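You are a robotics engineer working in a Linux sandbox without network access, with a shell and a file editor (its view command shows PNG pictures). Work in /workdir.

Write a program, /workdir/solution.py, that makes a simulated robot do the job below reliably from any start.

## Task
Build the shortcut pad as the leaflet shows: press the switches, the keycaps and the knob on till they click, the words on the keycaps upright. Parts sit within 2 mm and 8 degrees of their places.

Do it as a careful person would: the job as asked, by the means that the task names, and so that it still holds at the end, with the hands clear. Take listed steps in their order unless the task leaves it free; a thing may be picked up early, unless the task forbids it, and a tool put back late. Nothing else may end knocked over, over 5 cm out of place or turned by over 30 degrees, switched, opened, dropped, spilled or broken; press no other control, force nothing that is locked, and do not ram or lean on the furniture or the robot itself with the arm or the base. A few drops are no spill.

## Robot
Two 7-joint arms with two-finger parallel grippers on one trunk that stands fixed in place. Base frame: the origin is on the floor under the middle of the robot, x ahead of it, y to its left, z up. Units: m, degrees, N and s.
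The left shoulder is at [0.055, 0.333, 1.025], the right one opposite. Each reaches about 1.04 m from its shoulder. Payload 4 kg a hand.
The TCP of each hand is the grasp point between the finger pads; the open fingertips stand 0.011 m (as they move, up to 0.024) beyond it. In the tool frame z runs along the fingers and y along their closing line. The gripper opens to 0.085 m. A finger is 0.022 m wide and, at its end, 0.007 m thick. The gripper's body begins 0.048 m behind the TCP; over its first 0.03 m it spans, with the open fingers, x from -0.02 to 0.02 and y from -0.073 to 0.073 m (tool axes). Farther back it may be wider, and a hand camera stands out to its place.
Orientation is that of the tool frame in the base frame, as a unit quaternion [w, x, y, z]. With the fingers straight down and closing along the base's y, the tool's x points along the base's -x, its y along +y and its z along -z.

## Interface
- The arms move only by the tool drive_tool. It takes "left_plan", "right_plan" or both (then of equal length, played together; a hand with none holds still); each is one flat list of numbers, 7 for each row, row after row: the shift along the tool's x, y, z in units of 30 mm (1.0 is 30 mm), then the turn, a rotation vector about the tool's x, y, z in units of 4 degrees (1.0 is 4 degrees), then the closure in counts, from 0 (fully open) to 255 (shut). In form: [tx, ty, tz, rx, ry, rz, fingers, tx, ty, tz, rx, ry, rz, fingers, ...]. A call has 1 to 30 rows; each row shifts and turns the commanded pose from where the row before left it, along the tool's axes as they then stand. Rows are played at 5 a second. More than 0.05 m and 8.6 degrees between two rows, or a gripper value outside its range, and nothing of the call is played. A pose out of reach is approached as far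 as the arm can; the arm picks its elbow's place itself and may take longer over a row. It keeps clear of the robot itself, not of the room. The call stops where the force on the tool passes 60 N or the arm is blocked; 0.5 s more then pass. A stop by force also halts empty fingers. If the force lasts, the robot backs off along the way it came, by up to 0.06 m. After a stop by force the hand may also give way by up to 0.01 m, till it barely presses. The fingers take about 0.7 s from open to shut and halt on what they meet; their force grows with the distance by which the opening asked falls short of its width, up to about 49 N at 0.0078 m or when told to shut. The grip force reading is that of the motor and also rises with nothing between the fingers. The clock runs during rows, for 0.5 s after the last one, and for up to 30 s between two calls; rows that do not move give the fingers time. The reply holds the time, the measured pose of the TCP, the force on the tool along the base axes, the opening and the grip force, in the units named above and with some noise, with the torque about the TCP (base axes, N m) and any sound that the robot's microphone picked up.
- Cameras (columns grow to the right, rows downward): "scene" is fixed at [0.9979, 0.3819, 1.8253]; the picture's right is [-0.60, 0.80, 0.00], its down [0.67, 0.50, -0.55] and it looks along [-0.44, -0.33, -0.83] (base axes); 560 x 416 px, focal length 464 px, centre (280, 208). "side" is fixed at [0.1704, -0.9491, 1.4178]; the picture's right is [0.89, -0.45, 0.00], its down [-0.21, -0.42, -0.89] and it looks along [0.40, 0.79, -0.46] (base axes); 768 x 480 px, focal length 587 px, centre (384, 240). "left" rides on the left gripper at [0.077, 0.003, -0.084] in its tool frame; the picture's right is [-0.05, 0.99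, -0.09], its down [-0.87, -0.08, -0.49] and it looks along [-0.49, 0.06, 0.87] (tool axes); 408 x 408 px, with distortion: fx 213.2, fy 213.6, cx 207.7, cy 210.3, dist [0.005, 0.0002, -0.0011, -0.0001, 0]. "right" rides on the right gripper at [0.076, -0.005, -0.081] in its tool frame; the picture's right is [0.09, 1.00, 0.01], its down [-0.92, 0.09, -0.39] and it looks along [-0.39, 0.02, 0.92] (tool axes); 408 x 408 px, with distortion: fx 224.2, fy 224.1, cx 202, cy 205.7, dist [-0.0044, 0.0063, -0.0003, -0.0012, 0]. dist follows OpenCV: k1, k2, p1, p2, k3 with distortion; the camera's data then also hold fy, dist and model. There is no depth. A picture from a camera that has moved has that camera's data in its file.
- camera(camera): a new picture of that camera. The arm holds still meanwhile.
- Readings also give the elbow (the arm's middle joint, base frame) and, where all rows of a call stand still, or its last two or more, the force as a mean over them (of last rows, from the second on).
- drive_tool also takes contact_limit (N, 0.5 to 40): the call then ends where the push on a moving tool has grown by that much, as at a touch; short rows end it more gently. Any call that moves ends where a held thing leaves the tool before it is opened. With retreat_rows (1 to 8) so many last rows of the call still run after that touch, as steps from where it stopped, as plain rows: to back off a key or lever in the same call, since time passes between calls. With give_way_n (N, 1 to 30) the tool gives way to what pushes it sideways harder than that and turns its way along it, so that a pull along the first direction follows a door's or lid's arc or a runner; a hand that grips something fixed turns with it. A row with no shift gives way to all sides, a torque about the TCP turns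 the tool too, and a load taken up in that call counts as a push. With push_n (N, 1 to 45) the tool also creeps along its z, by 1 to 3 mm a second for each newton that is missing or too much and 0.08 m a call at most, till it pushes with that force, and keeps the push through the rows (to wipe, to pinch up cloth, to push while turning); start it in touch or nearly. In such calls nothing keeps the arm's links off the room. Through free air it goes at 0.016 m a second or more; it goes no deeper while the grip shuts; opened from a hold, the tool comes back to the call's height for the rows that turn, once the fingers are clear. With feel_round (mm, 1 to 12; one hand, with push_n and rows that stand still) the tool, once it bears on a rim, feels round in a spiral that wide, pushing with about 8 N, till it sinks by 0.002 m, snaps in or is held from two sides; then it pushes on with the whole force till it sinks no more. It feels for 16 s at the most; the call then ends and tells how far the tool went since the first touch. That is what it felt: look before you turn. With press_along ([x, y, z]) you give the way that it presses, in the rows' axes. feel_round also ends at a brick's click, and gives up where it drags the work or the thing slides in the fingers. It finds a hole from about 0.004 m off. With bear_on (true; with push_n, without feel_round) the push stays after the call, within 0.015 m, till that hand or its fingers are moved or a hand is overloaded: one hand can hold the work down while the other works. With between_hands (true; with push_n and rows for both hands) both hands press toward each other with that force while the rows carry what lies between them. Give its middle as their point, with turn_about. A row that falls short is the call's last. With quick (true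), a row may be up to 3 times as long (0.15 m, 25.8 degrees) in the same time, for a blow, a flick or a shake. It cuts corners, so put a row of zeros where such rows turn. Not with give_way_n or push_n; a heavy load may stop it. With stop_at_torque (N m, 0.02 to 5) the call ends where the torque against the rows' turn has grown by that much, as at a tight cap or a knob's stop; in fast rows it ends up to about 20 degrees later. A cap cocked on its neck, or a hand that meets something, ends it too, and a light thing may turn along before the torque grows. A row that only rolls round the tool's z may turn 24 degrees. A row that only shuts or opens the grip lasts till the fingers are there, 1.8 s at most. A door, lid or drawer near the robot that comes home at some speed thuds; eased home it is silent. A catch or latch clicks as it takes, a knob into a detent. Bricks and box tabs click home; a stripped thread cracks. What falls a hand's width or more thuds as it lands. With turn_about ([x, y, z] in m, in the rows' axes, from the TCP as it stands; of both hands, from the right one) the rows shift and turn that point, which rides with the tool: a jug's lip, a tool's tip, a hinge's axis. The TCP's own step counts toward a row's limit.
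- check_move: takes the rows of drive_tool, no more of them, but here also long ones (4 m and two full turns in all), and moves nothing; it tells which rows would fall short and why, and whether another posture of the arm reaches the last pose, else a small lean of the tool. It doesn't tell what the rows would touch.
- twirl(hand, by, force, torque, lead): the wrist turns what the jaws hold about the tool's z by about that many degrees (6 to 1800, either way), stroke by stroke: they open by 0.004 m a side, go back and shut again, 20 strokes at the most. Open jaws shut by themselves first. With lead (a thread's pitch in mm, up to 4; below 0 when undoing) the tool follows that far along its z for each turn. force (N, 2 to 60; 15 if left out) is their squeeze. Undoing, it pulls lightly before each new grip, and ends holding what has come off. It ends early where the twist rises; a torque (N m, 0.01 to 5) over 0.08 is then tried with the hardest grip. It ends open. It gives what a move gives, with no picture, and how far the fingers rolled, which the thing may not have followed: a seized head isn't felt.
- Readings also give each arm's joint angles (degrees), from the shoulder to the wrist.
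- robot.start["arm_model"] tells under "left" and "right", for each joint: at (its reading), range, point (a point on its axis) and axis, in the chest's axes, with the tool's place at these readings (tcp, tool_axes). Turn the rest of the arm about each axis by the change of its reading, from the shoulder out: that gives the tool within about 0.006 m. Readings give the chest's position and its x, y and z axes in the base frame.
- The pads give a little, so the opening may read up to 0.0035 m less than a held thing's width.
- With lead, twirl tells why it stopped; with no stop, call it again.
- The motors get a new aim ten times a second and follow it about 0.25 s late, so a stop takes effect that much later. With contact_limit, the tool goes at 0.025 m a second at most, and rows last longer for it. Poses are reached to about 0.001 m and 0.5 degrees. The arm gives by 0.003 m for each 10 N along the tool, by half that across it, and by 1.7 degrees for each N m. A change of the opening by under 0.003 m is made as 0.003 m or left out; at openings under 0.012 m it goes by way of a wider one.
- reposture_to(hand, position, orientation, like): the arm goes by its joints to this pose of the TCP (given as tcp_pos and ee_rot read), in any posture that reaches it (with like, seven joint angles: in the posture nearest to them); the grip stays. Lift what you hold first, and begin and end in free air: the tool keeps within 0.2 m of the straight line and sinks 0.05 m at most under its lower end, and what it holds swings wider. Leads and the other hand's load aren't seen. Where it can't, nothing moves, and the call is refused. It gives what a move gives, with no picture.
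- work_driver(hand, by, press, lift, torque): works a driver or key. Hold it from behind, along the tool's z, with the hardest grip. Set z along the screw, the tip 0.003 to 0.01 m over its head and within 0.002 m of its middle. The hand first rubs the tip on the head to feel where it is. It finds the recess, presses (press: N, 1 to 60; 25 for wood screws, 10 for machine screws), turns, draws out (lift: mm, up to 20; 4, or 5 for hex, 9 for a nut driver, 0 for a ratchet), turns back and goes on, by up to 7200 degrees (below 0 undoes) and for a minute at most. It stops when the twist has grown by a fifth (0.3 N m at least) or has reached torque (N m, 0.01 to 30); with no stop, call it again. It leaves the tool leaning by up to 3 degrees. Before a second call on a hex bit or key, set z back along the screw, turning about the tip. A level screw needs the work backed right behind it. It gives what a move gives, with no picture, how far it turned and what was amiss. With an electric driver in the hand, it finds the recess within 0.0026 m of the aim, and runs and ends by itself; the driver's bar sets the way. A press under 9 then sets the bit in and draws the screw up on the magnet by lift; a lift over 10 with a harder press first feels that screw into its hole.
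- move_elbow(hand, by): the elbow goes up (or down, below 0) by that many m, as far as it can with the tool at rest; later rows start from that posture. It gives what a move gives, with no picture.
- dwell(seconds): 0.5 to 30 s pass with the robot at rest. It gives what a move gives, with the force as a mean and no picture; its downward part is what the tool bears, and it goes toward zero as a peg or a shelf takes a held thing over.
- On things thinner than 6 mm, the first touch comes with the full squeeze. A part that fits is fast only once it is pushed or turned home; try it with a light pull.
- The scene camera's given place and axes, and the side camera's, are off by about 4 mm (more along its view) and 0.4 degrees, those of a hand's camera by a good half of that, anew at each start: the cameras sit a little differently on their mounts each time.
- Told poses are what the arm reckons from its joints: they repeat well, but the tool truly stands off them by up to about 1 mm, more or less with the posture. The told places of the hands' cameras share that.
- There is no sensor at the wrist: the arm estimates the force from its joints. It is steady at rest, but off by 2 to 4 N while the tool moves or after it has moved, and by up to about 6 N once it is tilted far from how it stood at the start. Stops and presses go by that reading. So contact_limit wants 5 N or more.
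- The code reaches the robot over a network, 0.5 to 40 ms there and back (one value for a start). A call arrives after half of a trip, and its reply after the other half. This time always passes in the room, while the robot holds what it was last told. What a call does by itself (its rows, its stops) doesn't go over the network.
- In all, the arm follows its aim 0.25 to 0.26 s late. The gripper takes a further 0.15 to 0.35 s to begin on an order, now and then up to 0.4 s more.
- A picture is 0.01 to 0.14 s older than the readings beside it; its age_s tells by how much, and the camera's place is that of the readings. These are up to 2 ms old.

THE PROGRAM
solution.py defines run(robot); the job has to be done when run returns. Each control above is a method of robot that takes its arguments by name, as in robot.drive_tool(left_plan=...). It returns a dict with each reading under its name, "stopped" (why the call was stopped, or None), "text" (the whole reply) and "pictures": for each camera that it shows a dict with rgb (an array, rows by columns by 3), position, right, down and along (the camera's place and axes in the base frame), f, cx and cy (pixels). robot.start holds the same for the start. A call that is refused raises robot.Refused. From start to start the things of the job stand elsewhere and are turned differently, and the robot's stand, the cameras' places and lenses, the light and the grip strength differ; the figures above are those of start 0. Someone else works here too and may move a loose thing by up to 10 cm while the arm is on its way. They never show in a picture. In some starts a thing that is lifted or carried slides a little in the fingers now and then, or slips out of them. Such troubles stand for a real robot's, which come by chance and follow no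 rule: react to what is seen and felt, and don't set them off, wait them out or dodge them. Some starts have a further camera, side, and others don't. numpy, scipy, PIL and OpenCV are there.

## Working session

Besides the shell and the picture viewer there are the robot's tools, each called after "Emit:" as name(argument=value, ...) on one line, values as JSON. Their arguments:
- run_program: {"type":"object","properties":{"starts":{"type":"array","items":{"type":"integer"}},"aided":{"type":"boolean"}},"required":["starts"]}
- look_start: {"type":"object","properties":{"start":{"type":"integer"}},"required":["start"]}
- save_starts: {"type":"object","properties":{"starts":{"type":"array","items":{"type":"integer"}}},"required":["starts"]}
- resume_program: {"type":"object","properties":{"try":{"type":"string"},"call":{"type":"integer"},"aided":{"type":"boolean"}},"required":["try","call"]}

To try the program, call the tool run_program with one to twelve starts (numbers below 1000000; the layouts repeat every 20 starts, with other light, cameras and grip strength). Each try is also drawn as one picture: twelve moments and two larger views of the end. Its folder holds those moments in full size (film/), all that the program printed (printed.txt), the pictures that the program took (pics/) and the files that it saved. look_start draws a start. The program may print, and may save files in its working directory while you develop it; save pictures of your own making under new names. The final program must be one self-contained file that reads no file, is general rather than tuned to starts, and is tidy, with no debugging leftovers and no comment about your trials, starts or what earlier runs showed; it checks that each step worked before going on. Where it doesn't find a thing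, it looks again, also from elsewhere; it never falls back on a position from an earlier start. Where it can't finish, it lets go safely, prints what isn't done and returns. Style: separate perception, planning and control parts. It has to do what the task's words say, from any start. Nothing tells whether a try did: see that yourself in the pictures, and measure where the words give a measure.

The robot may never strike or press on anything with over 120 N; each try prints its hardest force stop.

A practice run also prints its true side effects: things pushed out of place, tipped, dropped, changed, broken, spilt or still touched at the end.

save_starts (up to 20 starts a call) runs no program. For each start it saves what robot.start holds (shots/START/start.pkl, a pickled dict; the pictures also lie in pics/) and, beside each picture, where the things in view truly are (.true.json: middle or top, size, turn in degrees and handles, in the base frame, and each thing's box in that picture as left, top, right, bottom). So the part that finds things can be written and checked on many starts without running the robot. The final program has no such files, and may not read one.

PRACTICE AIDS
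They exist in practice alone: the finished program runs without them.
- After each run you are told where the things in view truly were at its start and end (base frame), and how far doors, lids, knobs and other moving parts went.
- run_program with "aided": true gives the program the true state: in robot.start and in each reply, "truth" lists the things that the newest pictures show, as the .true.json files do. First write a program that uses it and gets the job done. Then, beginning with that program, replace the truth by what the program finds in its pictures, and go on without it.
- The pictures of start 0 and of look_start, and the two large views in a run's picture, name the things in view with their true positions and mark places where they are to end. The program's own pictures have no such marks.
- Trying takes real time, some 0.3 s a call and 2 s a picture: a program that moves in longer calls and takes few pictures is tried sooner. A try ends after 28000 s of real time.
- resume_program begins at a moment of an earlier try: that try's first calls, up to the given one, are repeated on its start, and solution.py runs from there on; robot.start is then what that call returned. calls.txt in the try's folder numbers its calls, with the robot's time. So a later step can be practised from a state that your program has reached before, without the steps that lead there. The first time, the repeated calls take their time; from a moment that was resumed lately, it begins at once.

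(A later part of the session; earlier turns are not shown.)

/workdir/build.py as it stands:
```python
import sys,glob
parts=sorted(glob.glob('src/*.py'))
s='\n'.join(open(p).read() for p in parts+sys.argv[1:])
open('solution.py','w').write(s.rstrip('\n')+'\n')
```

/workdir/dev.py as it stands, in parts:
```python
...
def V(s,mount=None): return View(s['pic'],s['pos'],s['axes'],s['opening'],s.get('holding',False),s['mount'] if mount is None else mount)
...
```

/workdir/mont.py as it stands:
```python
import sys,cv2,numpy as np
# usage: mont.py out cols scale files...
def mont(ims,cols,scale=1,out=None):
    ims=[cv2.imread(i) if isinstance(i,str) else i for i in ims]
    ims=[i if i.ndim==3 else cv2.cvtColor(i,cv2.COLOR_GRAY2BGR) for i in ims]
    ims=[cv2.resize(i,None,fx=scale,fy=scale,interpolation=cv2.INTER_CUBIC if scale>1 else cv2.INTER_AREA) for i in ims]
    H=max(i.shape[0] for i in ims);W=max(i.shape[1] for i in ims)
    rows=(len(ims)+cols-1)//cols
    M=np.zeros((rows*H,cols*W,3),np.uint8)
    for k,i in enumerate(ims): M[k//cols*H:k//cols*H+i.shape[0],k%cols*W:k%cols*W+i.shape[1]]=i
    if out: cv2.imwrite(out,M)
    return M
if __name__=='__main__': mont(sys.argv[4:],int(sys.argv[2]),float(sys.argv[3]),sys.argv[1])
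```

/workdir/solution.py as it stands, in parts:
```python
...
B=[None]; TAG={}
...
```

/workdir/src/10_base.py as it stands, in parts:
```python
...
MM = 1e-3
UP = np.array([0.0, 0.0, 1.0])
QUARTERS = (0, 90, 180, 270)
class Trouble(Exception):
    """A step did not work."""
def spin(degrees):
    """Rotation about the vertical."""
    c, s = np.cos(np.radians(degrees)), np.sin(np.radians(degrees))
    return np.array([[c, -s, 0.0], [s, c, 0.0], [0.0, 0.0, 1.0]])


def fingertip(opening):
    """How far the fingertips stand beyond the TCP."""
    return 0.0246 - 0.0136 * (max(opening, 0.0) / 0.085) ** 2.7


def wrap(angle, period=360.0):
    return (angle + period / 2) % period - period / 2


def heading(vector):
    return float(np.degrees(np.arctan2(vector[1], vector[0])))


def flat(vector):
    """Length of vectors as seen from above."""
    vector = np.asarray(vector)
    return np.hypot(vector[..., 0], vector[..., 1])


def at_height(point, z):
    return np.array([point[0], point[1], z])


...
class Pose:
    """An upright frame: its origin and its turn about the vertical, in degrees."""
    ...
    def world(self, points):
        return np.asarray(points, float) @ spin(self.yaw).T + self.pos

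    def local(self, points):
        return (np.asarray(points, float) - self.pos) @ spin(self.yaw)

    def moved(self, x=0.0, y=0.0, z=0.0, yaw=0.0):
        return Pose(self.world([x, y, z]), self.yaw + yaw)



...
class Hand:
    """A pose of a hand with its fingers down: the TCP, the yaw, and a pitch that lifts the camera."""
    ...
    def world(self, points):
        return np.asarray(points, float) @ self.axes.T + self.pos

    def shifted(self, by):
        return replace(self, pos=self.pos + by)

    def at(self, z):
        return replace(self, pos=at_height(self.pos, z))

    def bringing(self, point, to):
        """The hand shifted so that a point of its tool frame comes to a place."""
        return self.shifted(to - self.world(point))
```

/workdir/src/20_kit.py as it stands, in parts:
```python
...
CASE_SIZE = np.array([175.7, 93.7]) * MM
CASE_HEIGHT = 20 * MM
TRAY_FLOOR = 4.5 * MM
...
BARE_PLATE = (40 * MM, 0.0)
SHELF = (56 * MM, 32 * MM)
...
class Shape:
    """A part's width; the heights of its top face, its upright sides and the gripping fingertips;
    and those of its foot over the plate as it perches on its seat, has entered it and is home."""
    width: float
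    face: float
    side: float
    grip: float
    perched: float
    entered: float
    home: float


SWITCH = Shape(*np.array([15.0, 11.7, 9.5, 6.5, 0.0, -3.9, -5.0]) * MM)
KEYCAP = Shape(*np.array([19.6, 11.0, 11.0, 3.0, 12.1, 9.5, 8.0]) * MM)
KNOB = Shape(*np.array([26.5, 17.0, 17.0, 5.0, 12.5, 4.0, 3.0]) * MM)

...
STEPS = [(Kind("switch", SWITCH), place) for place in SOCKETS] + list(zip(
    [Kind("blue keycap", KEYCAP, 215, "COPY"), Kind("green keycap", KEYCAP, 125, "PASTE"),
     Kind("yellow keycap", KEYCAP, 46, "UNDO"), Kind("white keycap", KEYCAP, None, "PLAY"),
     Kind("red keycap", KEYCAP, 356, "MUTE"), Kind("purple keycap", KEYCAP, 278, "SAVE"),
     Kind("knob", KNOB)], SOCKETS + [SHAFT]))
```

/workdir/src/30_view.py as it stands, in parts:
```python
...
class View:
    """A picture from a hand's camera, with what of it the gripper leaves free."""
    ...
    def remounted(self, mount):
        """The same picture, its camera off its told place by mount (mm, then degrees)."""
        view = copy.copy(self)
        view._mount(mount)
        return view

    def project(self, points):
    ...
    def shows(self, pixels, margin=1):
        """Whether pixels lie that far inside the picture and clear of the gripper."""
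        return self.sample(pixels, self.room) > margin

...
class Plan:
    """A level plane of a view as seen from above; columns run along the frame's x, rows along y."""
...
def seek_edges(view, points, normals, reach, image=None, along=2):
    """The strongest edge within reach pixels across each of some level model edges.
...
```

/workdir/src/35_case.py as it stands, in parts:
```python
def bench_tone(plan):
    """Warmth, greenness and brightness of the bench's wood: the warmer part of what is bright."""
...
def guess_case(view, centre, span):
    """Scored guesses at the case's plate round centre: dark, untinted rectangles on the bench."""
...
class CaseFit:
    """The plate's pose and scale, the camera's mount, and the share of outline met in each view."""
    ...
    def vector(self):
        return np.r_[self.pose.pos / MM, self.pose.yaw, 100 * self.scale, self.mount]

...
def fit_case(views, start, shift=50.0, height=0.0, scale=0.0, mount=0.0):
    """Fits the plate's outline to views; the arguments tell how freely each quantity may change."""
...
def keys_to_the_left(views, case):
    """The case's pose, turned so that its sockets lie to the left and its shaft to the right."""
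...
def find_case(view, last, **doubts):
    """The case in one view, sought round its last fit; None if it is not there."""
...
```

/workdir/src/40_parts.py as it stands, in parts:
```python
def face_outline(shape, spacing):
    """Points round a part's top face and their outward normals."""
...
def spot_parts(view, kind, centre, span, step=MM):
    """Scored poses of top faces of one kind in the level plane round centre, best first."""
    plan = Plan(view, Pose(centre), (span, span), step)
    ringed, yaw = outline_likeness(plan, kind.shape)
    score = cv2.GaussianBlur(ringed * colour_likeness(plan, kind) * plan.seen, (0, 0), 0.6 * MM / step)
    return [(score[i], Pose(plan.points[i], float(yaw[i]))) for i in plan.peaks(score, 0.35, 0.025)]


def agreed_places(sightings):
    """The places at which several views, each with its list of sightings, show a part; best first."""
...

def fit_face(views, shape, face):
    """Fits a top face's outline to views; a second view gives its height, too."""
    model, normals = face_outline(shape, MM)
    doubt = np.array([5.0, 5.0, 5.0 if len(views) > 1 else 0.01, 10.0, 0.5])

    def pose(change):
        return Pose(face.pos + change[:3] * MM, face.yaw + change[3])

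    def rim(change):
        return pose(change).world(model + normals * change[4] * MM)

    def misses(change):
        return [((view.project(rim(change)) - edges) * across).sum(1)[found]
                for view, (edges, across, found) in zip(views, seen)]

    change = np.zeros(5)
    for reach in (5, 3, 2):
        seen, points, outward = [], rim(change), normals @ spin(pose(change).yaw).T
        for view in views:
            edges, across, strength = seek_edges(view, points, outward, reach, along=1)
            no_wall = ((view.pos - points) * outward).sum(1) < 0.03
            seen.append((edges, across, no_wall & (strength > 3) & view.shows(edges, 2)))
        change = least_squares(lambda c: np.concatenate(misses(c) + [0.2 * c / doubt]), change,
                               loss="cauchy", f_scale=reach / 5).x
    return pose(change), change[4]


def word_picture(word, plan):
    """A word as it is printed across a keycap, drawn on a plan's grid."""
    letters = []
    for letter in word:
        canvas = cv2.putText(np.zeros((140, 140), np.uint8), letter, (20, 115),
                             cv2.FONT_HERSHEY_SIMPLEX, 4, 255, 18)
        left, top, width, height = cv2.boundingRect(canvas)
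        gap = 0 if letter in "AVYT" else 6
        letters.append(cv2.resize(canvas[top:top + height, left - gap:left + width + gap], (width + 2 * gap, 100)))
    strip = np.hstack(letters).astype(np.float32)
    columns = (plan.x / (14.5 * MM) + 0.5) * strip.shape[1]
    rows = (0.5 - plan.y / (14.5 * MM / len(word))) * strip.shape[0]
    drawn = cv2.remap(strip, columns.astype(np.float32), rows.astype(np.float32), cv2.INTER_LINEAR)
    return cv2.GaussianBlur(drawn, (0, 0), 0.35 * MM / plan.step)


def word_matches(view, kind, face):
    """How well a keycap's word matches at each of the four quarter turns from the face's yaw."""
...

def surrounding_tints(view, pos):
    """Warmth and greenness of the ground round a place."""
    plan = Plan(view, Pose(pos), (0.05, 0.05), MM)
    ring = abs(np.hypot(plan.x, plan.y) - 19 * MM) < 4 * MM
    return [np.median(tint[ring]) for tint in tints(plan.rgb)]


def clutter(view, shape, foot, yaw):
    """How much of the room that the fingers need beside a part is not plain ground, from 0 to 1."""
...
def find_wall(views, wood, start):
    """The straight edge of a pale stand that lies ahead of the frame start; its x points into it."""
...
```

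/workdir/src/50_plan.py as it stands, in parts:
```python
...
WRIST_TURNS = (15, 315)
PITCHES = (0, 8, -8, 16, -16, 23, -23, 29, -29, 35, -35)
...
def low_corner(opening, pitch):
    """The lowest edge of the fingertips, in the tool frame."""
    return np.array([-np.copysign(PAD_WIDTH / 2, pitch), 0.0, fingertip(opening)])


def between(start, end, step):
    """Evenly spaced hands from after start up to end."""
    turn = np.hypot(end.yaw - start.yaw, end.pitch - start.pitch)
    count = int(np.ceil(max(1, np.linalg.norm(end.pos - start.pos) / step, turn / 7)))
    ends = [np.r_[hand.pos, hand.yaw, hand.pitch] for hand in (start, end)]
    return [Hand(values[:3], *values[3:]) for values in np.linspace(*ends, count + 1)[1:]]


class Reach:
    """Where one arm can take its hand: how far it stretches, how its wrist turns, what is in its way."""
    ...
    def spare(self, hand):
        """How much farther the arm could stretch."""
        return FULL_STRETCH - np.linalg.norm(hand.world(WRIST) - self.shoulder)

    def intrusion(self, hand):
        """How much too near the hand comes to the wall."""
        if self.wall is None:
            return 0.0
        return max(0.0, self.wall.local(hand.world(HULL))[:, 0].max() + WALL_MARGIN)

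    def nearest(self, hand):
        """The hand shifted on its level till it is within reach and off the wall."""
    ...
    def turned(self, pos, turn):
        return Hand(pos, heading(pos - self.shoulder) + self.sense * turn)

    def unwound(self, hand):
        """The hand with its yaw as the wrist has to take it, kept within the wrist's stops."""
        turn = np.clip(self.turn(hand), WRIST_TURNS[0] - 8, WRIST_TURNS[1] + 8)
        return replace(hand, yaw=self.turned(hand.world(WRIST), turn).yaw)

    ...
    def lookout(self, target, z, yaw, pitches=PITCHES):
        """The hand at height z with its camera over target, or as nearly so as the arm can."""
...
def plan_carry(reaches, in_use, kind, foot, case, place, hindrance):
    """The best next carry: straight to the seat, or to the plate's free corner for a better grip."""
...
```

```bash
cd /workdir && cat > src/60_arm.py <<'E'

# ------------------------------------------------------------------------------------- control

STILL = [0.0] * 6


class Arm:
    """One arm: it moves, presses, grips and takes pictures, and checks what it did."""

    def __init__(self, robot, side):
        self.robot, self.side, self.reply = robot, side, robot.start
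        self.reach = Reach(side)
        self.counts, self.held, self.snaps = 0, None, 0
        self.mount, self.level, self.wood = np.zeros(6), 0.0, None
        self.aim = self.reach.turned(self.pos, 180 - self.reply[side + "_joint angles"][6])
        self.resync()

    @property
    def pos(self):
        """The TCP, less the height by which this arm's readings differ from the other's."""
        return np.array(self.reply[self.side + "_tcp_pos"], float) - self.level * UP

    @property
    def axes(self):
        w, x, y, z = self.reply[self.side + "_ee_rot"]
        return Rotation.from_quat([x, y, z, w]).as_matrix()

    @property
    def opening(self):
        return self.reply[self.side + "_opening"]

    def where(self, point):
        """The measured place of a point of the tool frame."""
        return self.pos + self.axes @ point

    def resync(self):
        """Takes the measured pose as the commanded one, as the robot does after a stop."""
        yaw = self.aim.yaw + wrap(heading(self.axes[:, 1]) - 90 - self.aim.yaw)
        self.aim, self.aim_axes = Hand(self.pos, yaw, np.degrees(np.arcsin(self.axes[2, 0]))), self.axes

    def drive(self, rows, **options):
        """Plays rows; False if they were cut short."""
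        for first in range(0, len(rows), 30):
            plan = [float(value) for row in rows[first:first + 30] for value in (*row, self.counts)]
            self.reply = self.robot.drive_tool(**{self.side + "_plan": plan}, **options)
            self.snaps += sum(line.startswith("heard") and ("snap" in line or "click" in line)
                              for line in self.reply["text"].splitlines())
            short = bool(self.reply["stopped"]) or "out of reach" in self.reply["text"]
            if short or "push_n" in options:
                self.resync()
            if self.held and ("left the tool" in str(self.reply["stopped"]) or self.opening < 5 * MM):
                self.held = None
                raise Trouble("the part slipped out of the fingers")
            if short:
                return False
        return True

    def follow(self, hands, rest=1, **options):
        """Takes the hand through poses; False if it was stopped on the way."""
        rows = []
        for goal in hands:
            for hand in between(self.aim, goal, 0.048):
                twist = Rotation.from_matrix(self.aim_axes.T @ hand.axes).as_rotvec(degrees=True)
                twist *= min(1.0, 8.5 / (np.linalg.norm(twist) + 1e-9))
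                rows.append([*(self.aim_axes.T @ (hand.pos - self.aim.pos) / 0.03), *(twist / 4)])
                self.aim, self.aim_axes = hand, self.aim_axes @ Rotation.from_rotvec(twist, degrees=True).as_matrix()
        return self.drive(rows + [STILL] * rest, **options)

    def go(self, hand, step=0.025, rest=1, bend=None):
        """A move through free air, on a way that bend may shift, with its arrival checked."""
        for _ in range(3):
            way = between(self.aim, hand, step)
            if not self.follow(map(bend, way) if bend else way, rest) and self.reply["stopped"]:
                break
            twist = np.degrees(Rotation.from_matrix(self.axes.T @ hand.axes).magnitude())
            if np.linalg.norm(self.pos - hand.pos) < 3 * MM and twist < 1.3:
                return
            self.drive([STILL] * 2)
            self.resync()
        raise Trouble(f"the {self.side} hand did not get to {np.round(hand.pos, 3)}")

    def settle(self, point, over, within):
        """Takes out what the last move left of the sideways error of a point of the tool frame."""
        for _ in range(6):
            error = at_height(over - self.where(point), 0)
            if flat(error) < within:
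                return
            self.follow([self.aim.shifted(0.7 * error)])

    def press(self, force, rows=5, **options):
        """Pushes straight down with a force."""
        self.drive([STILL] * rows, push_n=force, press_along=(-self.axes[2]).tolist(), **options)

    def open_to(self, opening):
        self.held = None
        counts = int(np.clip(round(255 * (1 - opening / 0.085)), 0, 255))
        if counts != self.counts:
            self.counts = counts
            self.drive([STILL] * 2)

    def view(self, picture):
        picture = dict(picture, position=np.array(picture["position"]) - self.level * UP)
        return View(picture, self.pos, self.axes, self.opening, bool(self.held), self.mount)

    def look(self):
        return self.view(self.robot.camera(camera=self.side)["pictures"][self.side])
E
python3 - <<'E'
p='/workdir/src/50_plan.py'; s=open(p).read()
s=s.replace("count = int(np.ceil(max(1, np.linalg.norm(end.pos - start.pos) / step, turn / 7)))","count = int(np.ceil(max(1, np.linalg.norm(end.pos - start.pos) / step, turn / 7) - 1e-6))")
open(p,'w').write(s)
E
cat > src/70_job.py <<'E'

BENCH_BELOW_CHEST = 0.16
TOUCH = 7


class Workplace:
    """The bench with the case on it, worked at by one arm at a time while the other waits aside."""

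    def __init__(self, robot):
        self.robot = robot
        self.arms = [Arm(robot, "right"), Arm(robot, "left")]
        self.arm = None
        self.case, self.scale, self.middle = None, 1.0, None

    @property
    def bench(self):
        return self.case.pos[2] - CASE_HEIGHT

    @property
    def cruise(self):
        """The TCP's height at which a held part clears the case, the parts and the trays."""
        return self.case.pos[2] + 0.06

    def on_case(self, pos):
        return bool((abs(self.case.local(pos)[:2]) < CASE_SIZE / 2).all())

    def glide(self, hand, **options):
        self.arm.go(self.arm.reach.nearest(hand), bend=self.arm.reach.nearest, **options)

    def rise(self, z):
        if self.arm.pos[2] < z - 3 * MM:
            self.glide(self.arm.aim.at(z))

    def travel(self, hand):
        """Goes up, across and down to a pose."""
        self.rise(self.cruise)
        if hand.pos[2] < self.cruise - MM:
            self.glide(hand.at(self.cruise))
        self.glide(hand, rest=2)

    def porch(self, arm):
        """A high pose between the robot and the bench, by which an arm comes and goes."""
        own_side = arm.reach.shoulder[1]
        y = np.clip(self.middle[1], own_side - 0.4, own_side + 0.4)
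        return arm.reach.turned(np.array([0.36, y, 1.16]), 180)

    def park(self, arm):
        rest = arm.reach.turned(np.array([0.33, 0.42 * arm.reach.sense, 1.2]), 180)
        if arm is self.arm:
            self.rise(self.cruise + 0.04)
            self.glide(self.porch(arm), step=0.045)
            self.arm = None
        else:
            arm.go(arm.reach.turned(np.array([rest.pos[0], arm.pos[1], rest.pos[2]]), 180))
        arm.go(rest, step=0.045)

    def bring(self, arm):
        if arm is not self.arm:
            if self.arm:
                self.park(self.arm)
            self.arm = arm
            arm.go(self.porch(arm), step=0.045)

    def use(self, arm):
        self.bring(arm)
        if arm.wood is None:
            self.calibrate()

    def look_at(self, target, above, yaw, pitches=PITCHES):
        """A picture from over target, with the TCP that far above the case's plate."""
        self.travel(self.arm.reach.lookout(target, self.case.pos[2] + above, yaw, pitches))
        return self.arm.look()

    def look_at_case(self, turn, pitches=PITCHES, above=0.065):
        """A close picture of the plate's edges, with the hand turned by turn against the case."""
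        ahead = spin(turn)[:, 0]
        target = self.case.world([0.03 * ahead[0], -0.028 * ahead[1], 0])
        return self.look_at(target, above, self.case.yaw + turn, pitches)

    def last_fit(self):
        return CaseFit(self.case, self.scale, self.arm.mount)

    def discover_case(self):
        """Finds the case from the hands' first pictures, or else from new ones along the bench."""
        plate = self.robot.start["chest position"][2] - BENCH_BELOW_CHEST + CASE_HEIGHT
        ahead = np.array([0.6, 0.0, plate])
        views = [arm.view(self.robot.start["pictures"][arm.side]) for arm in self.arms]
        for arm in self.arms:
            self.park(arm)
            arm.open_to(0.0)
        for y in (None, 0.0, 0.2, -0.2):
            if y is not None:
                self.case, self.middle = Pose(ahead), ahead + [0, y, 0]
                self.bring(self.arms[y > 0])
                self.arm.go(self.arm.reach.turned(self.porch(self.arm).pos, WRIST_TURNS[0]))
                views = [self.arm.look()]
            guesses = [guess for view in views for guess in guess_case(view, ahead, (0.6, 1.0))]
            for _, guess in sorted(guesses, key=lambda guess: -guess[0])[:2]:
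                self.case, self.middle = guess, guess.pos
                self.bring(self.arms[bool(guess.pos[1] > 0.05)])
                view = self.look_at(guess.pos + [0.07, 0, 0], 0.17, 180)
                fit = find_case(view, self.last_fit(), height=30.0, mount=3.0)
                if fit:
                    self.case = fit.pose
                    return
        raise Trouble("the case is not to be seen")

    def measure_case(self, turn=-90, pitches=PITCHES, **doubts):
        """Measures the case from close above it, and looks about from higher up if it has moved."""
        for dx, dy in ((0.07, 0), (0.16, 0), (-0.03, 0), (0.08, 0.08), (0.08, -0.08)):
            view = self.look_at_case(turn, pitches)
            fit = fit_case([view], self.last_fit(), **doubts)
            if fit.support[0] > 0.8:
                self.case = fit.pose
                return view
            fit = find_case(self.look_at(self.case.pos + [dx, dy, 0], 0.17, 180), self.last_fit(), **doubts)
            if fit:
                self.case = fit.pose
            turn, pitches = -90, PITCHES
        raise Trouble("the case is not to be seen")

    def fingers_over(self, point, turns):
        """The easiest hand with its shut fingertips on a point, and the tips' place in the tool frame."""
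        options = []
        for turn, pitch in itertools.product(turns, PITCHES):
            tips = low_corner(0.0, pitch) * [pitch != 0, 1, 1]
            hand = Hand(point, self.case.yaw + turn, pitch).bringing(tips, point)
            options.append((self.arm.reach.strain(hand) + abs(pitch) / 8, hand, tips))
        strain, hand, tips = min(options, key=lambda option: option[0])
        if strain == np.inf:
            raise Trouble(f"the {self.arm.side} hand cannot reach the case")
        return self.arm.reach.unwound(hand), tips

    def touch(self, point, turns=QUARTERS):
        """Sets the shut fingertips down on a point; gives their place in the tool frame."""
        hand, tips = self.fingers_over(point, turns)
        self.rise(self.cruise)
        self.arm.open_to(0.0)
        self.travel(hand.at(self.cruise))
        self.arm.follow([hand.shifted(6 * MM * UP)], contact_limit=TOUCH)
        self.arm.press(TOUCH)
        return tips

    def calibrate(self):
        """Finds how the hand's camera sits, from views all round the case and a touch on it."""
        arm = self.arm
        first = all(other.wood is None for other in self.arms)
        self.case.yaw = self.case.yaw if not first else wrap(self.case.yaw + 90, 180) - 90
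        views = [self.measure_case(height=10.0 * first, mount=3.0)]
        views += [self.look_at_case(turn, above=above) for turn, above in
                  ((0, 0.06), (90, 0.06), (180, 0.06), (-110, 0.12))]
        felt = arm.where(self.touch(self.case.world([*BARE_PLATE, 0]), (-90, 90)))[2]
        if abs(felt - self.case.pos[2]) > 9 * MM:
            raise Trouble("the case's plate was not felt where it was seen")
        views.append(self.look_at_case(-70))
        level = 0.0 if first else felt - self.case.pos[2]
        start = CaseFit(Pose(at_height(self.case.pos, felt), self.case.yaw), self.scale, arm.mount)
        fit = fit_case(views, start, shift=20.0, mount=3.0)
        if min(fit.support[[0, -1]]) < 0.8:
            raise Trouble("the views of the case do not agree")
        self.case = fit.pose
        if first:
            self.case = keys_to_the_left([view.remounted(fit.mount) for view in views], self.case)
        self.case = self.case.moved(z=-level)
        arm.mount, arm.level = fit.mount, level
        arm.wood = bench_tone(Plan(views[-2], self.case, (0.24, 0.16), 3 * MM))[0]
E
cat > src/80_build.py <<'E'

# Where the camera looks for parts: ahead of and beside the case's first place, and turned outward.
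NEAR_STATIONS = [(0.05, 0.08, 0), (0.10, 0.15, 0), (0.03, 0.13, 35), (0.12, 0.11, 45)]
FAR_STATIONS = [(0.13, 0.26, 15), (0.04, 0.26, 0)]


@dataclass
class Load:
    """A part in the fingers: its shape, its foot in the tool frame, and the grasp that took it."""
    shape: Shape
    foot: np.ndarray
    grasp: Hand


class Builder(Workplace):
    """Does the leaflet's steps."""

    def __init__(self, robot):
        super().__init__(robot)
        self.overviews, self.places, self.leads = [], {}, []
        self.filled = []

    # Finding parts

    def sightings(self, view, kind, centre, span, step):
        """The loose parts of a kind that a view shows, on the case or beside it."""
        found = []
        for floor, on_case in ((self.bench + TRAY_FLOOR, False), (self.case.pos[2], True)):
            if on_case and flat(centre - self.case.pos) > span / 2 + CASE_SIZE[0] / 2:
                continue
            spotted = spot_parts(view, kind, at_height(centre, floor + kind.shape.face), span, step)
            found += [each for each in spotted if self.on_case(each[1].pos) == on_case]
        return [(score, face) for score, face in found
                if all(flat(self.case.local(face.pos)[:2] - place) > 10 * MM for place in self.filled)]

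    def list_places(self, kind):
        if kind not in self.places:
            self.places[kind] = agreed_places([self.sightings(view, kind, view.pos, 0.55, MM)
                                               for view in self.overviews])[:7]
        return self.places[kind]

    def survey(self, arm, kind, widely):
        """Takes new overviews of an arm's side of the bench, and learns where the leaflet stands."""
        self.use(arm)
        self.rise(self.cruise)
        arm.open_to(0.0)
        side = arm.reach.sense
        stations = NEAR_STATIONS + FAR_STATIONS * bool(widely or arm.reach.wall)
        self.places = {}
        self.overviews = [self.look_at(self.middle + [ahead, side * beside, 0], 0.17, 180 - side * turn)
                          for ahead, beside, turn in stations]
        if arm.reach.wall is None and kind.shape is SWITCH and self.list_places(kind):
            outermost = max(self.places[kind], key=lambda pos: side * pos[1])
            wall = find_wall(self.overviews, arm.wood, Pose(at_height(outermost, self.bench), 90 * side))
            for each in self.arms:
                each.reach.wall = wall

    def floor_at(self, view, pos):
        """The height of what a part lies on: the plate, the bare bench or a tray."""
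        if self.on_case(pos):
            return self.case.pos[2]
        bare = surrounding_tints(view, at_height(pos, self.bench))[0] > self.arm.wood - 0.18
        return self.bench + (0.0 if bare else TRAY_FLOOR)

    def inspect(self, kind, pos):
        """The pose of the foot of a part near pos, with the view from above it; None if there is none."""
        shape = kind.shape
        for _ in range(3):
            view = self.look_at(pos, 0.06, heading(self.middle - [0.25, 0, 0] - pos))
            for _, face in sorted(self.sightings(view, kind, pos, 0.15, 0.5 * MM),
                                  key=lambda each: flat(each[1].pos - pos) / 0.1 - each[0]):
                floor = self.floor_at(view, face.pos)
                ray = face.pos - view.pos
                face.pos = view.pos + ray * (floor + shape.face - view.pos[2]) / ray[2]
                face = identify(view, kind, face)
                if face:
                    break
            else:
                return None
            if flat(face.pos - pos) < 12 * MM:
                return face.moved(z=-shape.face), view
            pos = face.pos
        return None

    def find_part(self, kind):
        """Looks where the part was last, then where the overviews show it, then along the bench."""
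        arms = sorted(self.arms, key=lambda arm: arm is not self.arm)
        for arm, widely in [(None, False)] + [(arm, widely) for widely in (False, True) for arm in arms]:
            if arm:
                self.survey(arm, kind, widely)
            while self.leads or self.list_places(kind):
                found = self.inspect(kind, (self.leads or self.places[kind]).pop(0))
                if found:
                    self.leads = [found[0].moved(z=kind.shape.face).pos]
                    return found
        raise Trouble(f"the {kind.name} is not to be found")

    # Handling parts

    def pick(self, shape, foot, grasp):
        arm = self.arm
        self.rise(self.cruise)
        arm.open_to(shape.width + 6 * MM)
        self.travel(grasp.at(self.cruise))
        arm.follow([grasp], rest=2, contact_limit=TOUCH)
        if arm.where(low_corner(shape.width, grasp.pitch))[2] > foot.pos[2] + 0.85 * shape.side:
            raise Trouble("the fingers met something beside the part")
        arm.open_to(0.0)
        if abs(arm.opening - shape.width) > 2.5 * MM:
            arm.open_to(shape.width + 6 * MM)
            raise Trouble("the fingers did not shut on the part")
        arm.held = Load(shape, (foot.pos - arm.pos) @ arm.axes * [1, 0, 1], grasp)

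    def over_case(self, place, height, turn):
        """The hand that holds its part upright, with the foot at a height over a place on the plate."""
        load = self.arm.held
        hand = replace(load.grasp, yaw=self.case.yaw + turn)
        return self.arm.reach.unwound(hand.bringing(load.foot, self.case.world([*place, height])))

    def let_go(self):
        self.arm.open_to(self.arm.opening + 4 * MM)
        self.rise(self.cruise)

    def put_down(self, hand):
        arm = self.arm
        self.travel(hand.at(self.cruise))
        arm.follow([hand.shifted(3 * MM * UP)], contact_limit=TOUCH)
        arm.press(TOUCH)
        self.leads = [arm.where(arm.held.foot) + arm.held.shape.face * UP]
        self.let_go()

    def insert(self, place, turn):
        """Feels the held part into its seat and presses it home; False if it does not go in."""
        arm, load = self.arm, self.arm.held
        shape, snaps = load.shape, arm.snaps

        def height():
            return arm.where(load.foot)[2] - self.case.pos[2]

        def entered():
            return arm.snaps > snaps or height() < (shape.perched + shape.entered) / 2

        self.travel(self.over_case(place, shape.perched + 4 * MM, turn))
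        arm.settle(load.foot, self.case.world([*place, 0]), 0.25 * MM)
        arm.press(TOUCH)
        if not entered():
            arm.press(10, feel_round=3)
        if not entered() or height() < shape.home - 4 * MM:
            return False
        for force in (20, 30, 40):
            if arm.snaps == snaps:
                arm.press(force)
        self.let_go()
        if arm.snaps == snaps:
            self.press_home(shape, place)
        return True

    def press_home(self, shape, place):
        """Presses on a part with the fingertips, which cannot slide past it as the pads do."""
        arm, snaps = self.arm, self.arm.snaps
        top = self.case.world([*place, shape.home + shape.height])
        tips = self.touch(top)
        arm.press(45)
        if arm.snaps == snaps and abs(arm.where(tips)[2] - top[2]) > 0.7 * MM:
            raise Trouble("the part did not click home")

    # The steps

    def advance(self, kind, place, missed):
        """Carries a part once, toward its seat or into it; True if it is home."""
        def hindrance(yaw):
            again = sum(flat(pos - foot.pos) < 5 * MM and abs(wrap(yaw - tried, 180)) < 20 for pos, tried in missed)
            return 4 * again + (0 if self.on_case(foot.pos) else 30 * clutter(view, kind.shape, foot.pos, yaw))

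        self.use(self.arm)
        if self.arm.held:
            self.put_down(self.arm.held.grasp)
        foot, view = self.find_part(kind)
        carry = plan_carry([arm.reach for arm in self.arms], self.arm.reach, kind, foot, self.case, place, hindrance)
        if carry.reach is not self.arm.reach:
            self.use(next(arm for arm in self.arms if arm.reach is carry.reach))
            return False
        missed.append((foot.pos, carry.grasp.yaw))
        self.pick(kind.shape, foot, carry.grasp)
        missed.pop()
        goal = place if carry.to_seat else SHELF
        for _ in range(2):
            self.measure_case(carry.turn, [carry.grasp.pitch])
            there = self.over_case(goal, 0.0, carry.turn)
            if self.arm.reach.spare(there) < 4 * MM or self.arm.reach.intrusion(there):
                break
            if not carry.to_seat:
                self.put_down(there)
                break
            if self.insert(place, carry.turn):
                return True
        return False

    def fit(self, kind, place):
        missed = []
        for _ in range(12):
            try:
                if self.advance(kind, place, missed):
                    self.filled.append(place)
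                    self.leads = []
                    return
            except Trouble as trouble:
                print(f"{kind.name}: {trouble}")
                if self.arm and not self.arm.held:
                    self.leads.append(at_height(self.arm.pos, self.case.pos[2]))
        raise Trouble(f"the {kind.name} could not be fitted")

    def withdraw(self):
        if self.arm:
            if self.arm.held:
                self.put_down(self.arm.held.grasp)
            self.park(self.arm)


def run(robot):
    builder, steps = Builder(robot), list(STEPS)
    try:
        builder.discover_case()
        while steps:
            builder.fit(*steps[0])
            steps.pop(0)
    except (Trouble, robot.Refused) as trouble:
        print(f"Stopped: {trouble}. Not fitted: {', '.join(kind.name for kind, _ in steps)}.")
    builder.withdraw()
E
python3 - <<'E'
p='/workdir/src/20_kit.py'; s=open(p).read()
s=s.replace("A part's width; the heights of","A part's size; the heights of").replace("    width: float\n","    width: float\n    height: float\n").replace("[15.0, 11.7,","[15.0, 16.5, 11.7,").replace("[19.6, 11.0,","[19.6, 11.0, 11.0,").replace("[26.5, 17.0,","[26.5, 17.0, 17.0,")
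open(p,'w').write(s)
p='/workdir/src/40_parts.py'; s=open(p).read()
old=s[s.index("def fit_face("):s.index("def word_picture")]
s=s.replace(old,'''def fit_face(view, shape, face):
    """Fits a top face's outline to a view; gives its pose and the share of the outline that is met."""
    model, normals = face_outline(shape, MM)
    doubt = np.array([5.0, 5.0, 10.0, 0.3])

    def pose(change):
        return face.moved(*change[:2] * MM, yaw=change[2])

    def rim(change):
        return pose(change).world(model + normals * change[3] * MM)

    def misses(change):
        return ((view.project(rim(change)) - edges) * across).sum(1)[found]

    change = np.zeros(4)
    for reach in (5, 3, 2):
        points, outward = rim(change), normals @ spin(pose(change).yaw).T
        edges, across, strength = seek_edges(view, points, outward, reach, along=1)
        no_wall = ((view.pos - points) * outward).sum(1) < 0.03
        found = no_wall & (strength > 3) & view.shows(edges, 2)
        change = least_squares(lambda c: np.r_[misses(c), 0.2 * c / doubt], change,
                               loss="cauchy", f_scale=reach / 5).x
    return pose(change), (abs(change[3]) < 1.0) * (abs(misses(change)) < 1.0).sum() / no_wall.sum()


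''')
s=s.replace('''def surrounding_tints(''','''def identify(view, kind, face):
    """The exact pose of a top face, turned so that its word is upright; None if it is something else."""
    face, support = fit_face(view, kind.shape, face)
    if not kind.word:
        return face if support > 0.6 else None
    matches = word_matches(view, kind, face)
    return face.moved(yaw=QUARTERS[matches.argmax()]) if matches.max() > 0.6 else None


def surrounding_tints(''')
open(p,'w').write(s)
E
cat > t_b.py <<'E'
from dev import *
F=pickle.load(open('faces.pkl','rb')); C={}; K={k.name:k for k,_ in STEPS}; bad=0
for n,r,i,pos,yaw in F[:24]:
    if r not in C: C[r]=load(r)
    e=[round(wrap(identify(V(C[r][i]),K[n],Pose(pos,yaw+q)).yaw-yaw)) for q in QUARTERS]
    if max(map(abs,e))>2: bad+=1; print(n,e) if bad<3 else 0
print(bad)
E
python3 t_b.py
```

```text
0
```

```bash
cd /workdir && cat > dbg.py <<'E'


import pickle,os,traceback,time,sys
_N=[0]; B=[None]; TAG={}
def _look(self,tag=None):
    reply=self.robot.camera(camera=self.side); f=sys._getframe(1)
    while f.f_code.co_name in('look_at','look_at_case','<listcomp>'): f=f.f_back
    pic=dict(reply['pictures'][self.side]); pic['position']=np.array(pic['position'])-self.level*UP
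    pic['rgb']=cv2.imencode('.png',pic['rgb'])[1]; b=B[0]
    pickle.dump(dict(tag=tag or f.f_code.co_name,pic=pic,axes=self.axes,mount=self.mount.copy(),pos=self.pos,side=self.side,opening=self.opening,holding=bool(self.held),foot=self.held and self.held.foot,wood=self.wood,truth=reply.get('truth'),case=b.case and (b.case.pos,b.case.yaw),time=self.reply['time'],**TAG),open('shot%03d.pkl'%_N[0],'wb')); _N[0]+=1
    return self.view(reply['pictures'][self.side])
Arm.look=_look
def _wrap(cls,name,before=None,after=None):
    f=getattr(cls,name) if cls else globals()[name]
    def g(*a,**k):
        if before: before(*a,**k)
        r=f(*a,**k)
        if after: after(r,*a,**k)
        return r
    setattr(cls,name,g) if cls else globals().__setitem__(name,g)
_d=Arm.drive
def _drive(self,rows,**o):
    try: return _d(self,rows,**o)
    finally:
        base=('time','left_','right_','chest','head pan','left joints','right joints','stops so')
        l=[l[:170] for l in self.reply['text'].split('\n') if not l.startswith(base)]
        if 'push_n' in o:
            p=B[0].case.local(self.where(self.held.foot if self.held else np.array([0,0,fingertip(0)])))/MM-[*np.array(TAG.get('place',(0,0)))/MM,0]
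            print('     press',o['push_n'],'F%g'%o['feel_round'] if 'feel_round' in o else '',p.round(1).tolist(),*l)
        elif l: print('     >> t%.0f'%self.reply['time'],*l)
        j=self.reply[self.side+'_joint angles']
        if abs(j[6])>174 or self.reply[self.side+'_elbow'][2]<1.1: print('     !! joints',j,self.reply[self.side+'_elbow'])
Arm.drive=_drive
_wrap(Builder,'__init__',lambda s,r:B.__setitem__(0,s))
_wrap(None,'fit_case',after=lambda f,v,s,**k:(len(v)>1 or f.support[0]<0.88) and print('  fit_case #%d'%(_N[0]-1),np.round(f.vector(),1).tolist(),f.support.round(2)))
_wrap(Trouble,'__init__',lambda s,*a:print('  TROUBLE #%d t%.0f'%(_N[0]-1,max(x.reply['time'] for x in B[0].arms)),*a))
_wrap(Builder,'fit',lambda s,k,p:(TAG.update(kind=k.name,place=p),print('STEP',k.name,'#%d t%.0f'%(_N[0],max(x.reply['time'] for x in s.arms)))))
_wrap(None,'plan_carry',after=lambda c,R,u,k,foot,case,pl,h:print('   plan','LR'[c.reach.sense<0],'pitch',c.grasp.pitch,'turn',round(c.turn),'seat' if c.to_seat else 'SHELF','floor %.1f'%((foot.pos[2]-B[0].bench)/MM),'hind %.1f/%.1f'%(h(c.grasp.yaw),h(c.grasp.yaw+90))))
_wrap(None,'find_wall',after=lambda w,v,wood,st:print('   wall',w and (round(w.yaw),round(float(w.local(st.pos)[0]),3))))
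_wrap(Builder,'survey',lambda s,a,k,w:print('   survey',a.side,w))
_wrap(Builder,'inspect',after=lambda r,s,k,p:r or print('   nothing at',p.round(3),'#%d'%(_N[0]-1)))
_wrap(Builder,'pick',after=lambda r,s,*a:s.arm.look('held'))
_run=run
def run(robot):
    t=time.time()
    try: _run(robot)
    except Exception: print(traceback.format_exc())
    print('END pics',_N[0],'real %.0f'%(time.time()-t),'\n'*3000)
E
python3 build.py dbg.py && python3 -c "import solution"
```

```text
(no output)
```

Emit:
run_program(starts=[5,4], aided=true)

```text
start 5: the program ran to its end; ended at 567 s after 326 calls; force stops 0; side effects: none; picture: runs/016_start5/film.png
truly, at the start (base frame, m): shortcut pad case middle [0.68, 0.149, 0.873], turned -81.0 degrees; key switch middle [0.714, -0.014, 0.87], turned -130.0 degrees; key switch middle [0.686, -0.065, 0.87], turned 179.0 degrees; key switch middle [0.693, -0.115, 0.87], turned 57.0 degrees; key switch middle [0.658, -0.041, 0.87], turned 84.0 degrees; key switch middle [0.656, -0.098, 0.87], turned 109.0 degrees; key switch middle [0.657, -0.146, 0.87], turned -75.0 degrees; blue keycap middle [0.576, 0.461, 0.866], turned 131.0 degrees; green keycap middle [0.598, 0.428, 0.866], turned -100.0 degrees; yellow keycap middle [0.656, 0.382, 0.866], turned -31.0 degrees; white keycap middle [0.679, 0.416, 0.866], turned 94.0 degrees; red keycap middle [0.608, 0.333, 0.866], turned -17.0 degrees; purple keycap middle [0.665, 0.467, 0.866], turned -60.0 degrees; volume knob middle [0.631, 0.294, 0.869], turned -102.0 degrees; shortcut pad leaflet middle [0.719, -0.407, 0.996], turned -86.0 degrees; keycap tray middle [0.641, 0.386, 0.871], turned -80.0 degrees
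truly, at the end (base frame, m): shortcut pad case middle [0.676, 0.143, 0.873], turned -80.0 degrees; key switch middle [0.697, 0.132, 0.88], turned -81.0 degrees; key switch middle [0.691, 0.169, 0.88], turned -171.0 degrees; key switch middle [0.654, 0.163, 0.88], turned 99.0 degrees; key switch middle [0.685, 0.205, 0.88], turned 100.0 degrees; key switch middle [0.648, 0.199, 0.88], turned -171.0 degrees; key switch middle [0.661, 0.126, 0.88], turned 9.0 degrees; blue keycap middle [0.576, 0.461, 0.866], turned 131.0 degrees; green keycap middle [0.598, 0.428, 0.866], turned -100.0 degrees; yellow keycap middle [0.656, 0.382, 0.866], turned -31.0 degrees; white keycap middle [0.679, 0.416, 0.866], turned 94.0 degrees; red keycap middle [0.608, 0.333, 0.866], turned -18.0 degrees; purple keycap middle [0.665, 0.467, 0.866], turned -60.0 degrees; volume knob middle [0.631, 0.294, 0.869], turned -103.0 degrees
truly, parts that move: hot air gun trigger slides from 0 (shut) to 9 (open) mm: -0 at the start, -0 to -0 on the way, -0 at the end

start 4: the program ran to its end; ended at 686 s after 422 calls; force stops 0; side effects: none; picture: runs/016_start4/film.png
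truly, at the start (base frame, m): shortcut pad case middle [0.513, -0.049, 0.877], turned -108.0 degrees; key switch middle [0.571, -0.21, 0.874], turned -135.0 degrees; key switch middle [0.547, -0.245, 0.874], turned 34.0 degrees; key switch middle [0.569, -0.328, 0.874], turned -114.0 degrees; key switch middle [0.503, -0.225, 0.874], turned 45.0 degrees; key switch middle [0.523, -0.279, 0.874], turned 159.0 degrees; key switch middle [0.508, -0.31, 0.874], turned -94.0 degrees; blue keycap middle [0.631, 0.253, 0.87], turned -56.0 degrees; green keycap middle [0.635, 0.133, 0.87], turned -158.0 degrees; yellow keycap middle [0.576, 0.205, 0.87], turned 150.0 degrees; white keycap middle [0.548, 0.167, 0.87], turned 53.0 degrees; red keycap middle [0.612, 0.195, 0.87], turned -85.0 degrees; purple keycap middle [0.574, 0.249, 0.87], turned 88.0 degrees; volume knob middle [0.562, 0.084, 0.873], turned 116.0 degrees; switch tray middle [0.543, -0.262, 0.877], turned -86.0 degrees; rechargeable battery middle [0.659, -0.353, 0.885], turned -100.0 degrees
truly, at the end (base frame, m): shortcut pad case middle [0.485, -0.04, 0.877], turned -111.0 degrees; key switch middle [0.523, 0.01, 0.884], turned -111.0 degrees; key switch middle [0.475, -0.012, 0.884], turned 69.0 degrees; key switch middle [0.488, 0.023, 0.884], turned -111.0 degrees; key switch middle [0.462, -0.046, 0.884], turned 69.0 degrees; key switch middle [0.51, -0.025, 0.884], turned 160.0 degrees; key switch middle [0.497, -0.06, 0.884], turned -110.0 degrees; blue keycap middle [0.523, 0.01, 0.894], turned -110.0 degrees; green keycap middle [0.51, -0.025, 0.894], turned -111.0 degrees; yellow keycap middle [0.497, -0.06, 0.894], turned -111.0 degrees; white keycap middle [0.488, 0.023, 0.894],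 turned -114.0 degrees; red keycap middle [0.475, -0.012, 0.894], turned -111.0 degrees; purple keycap middle [0.462, -0.046, 0.894], turned -111.0 degrees; volume knob middle [0.463, -0.096, 0.891], turned 177.0 degrees; shortcut pad leaflet middle [0.455, -0.591, 0.993], turned -98.0 degrees; switch tray middle [0.543, -0.262, 0.877], turned -86.0 degrees
```

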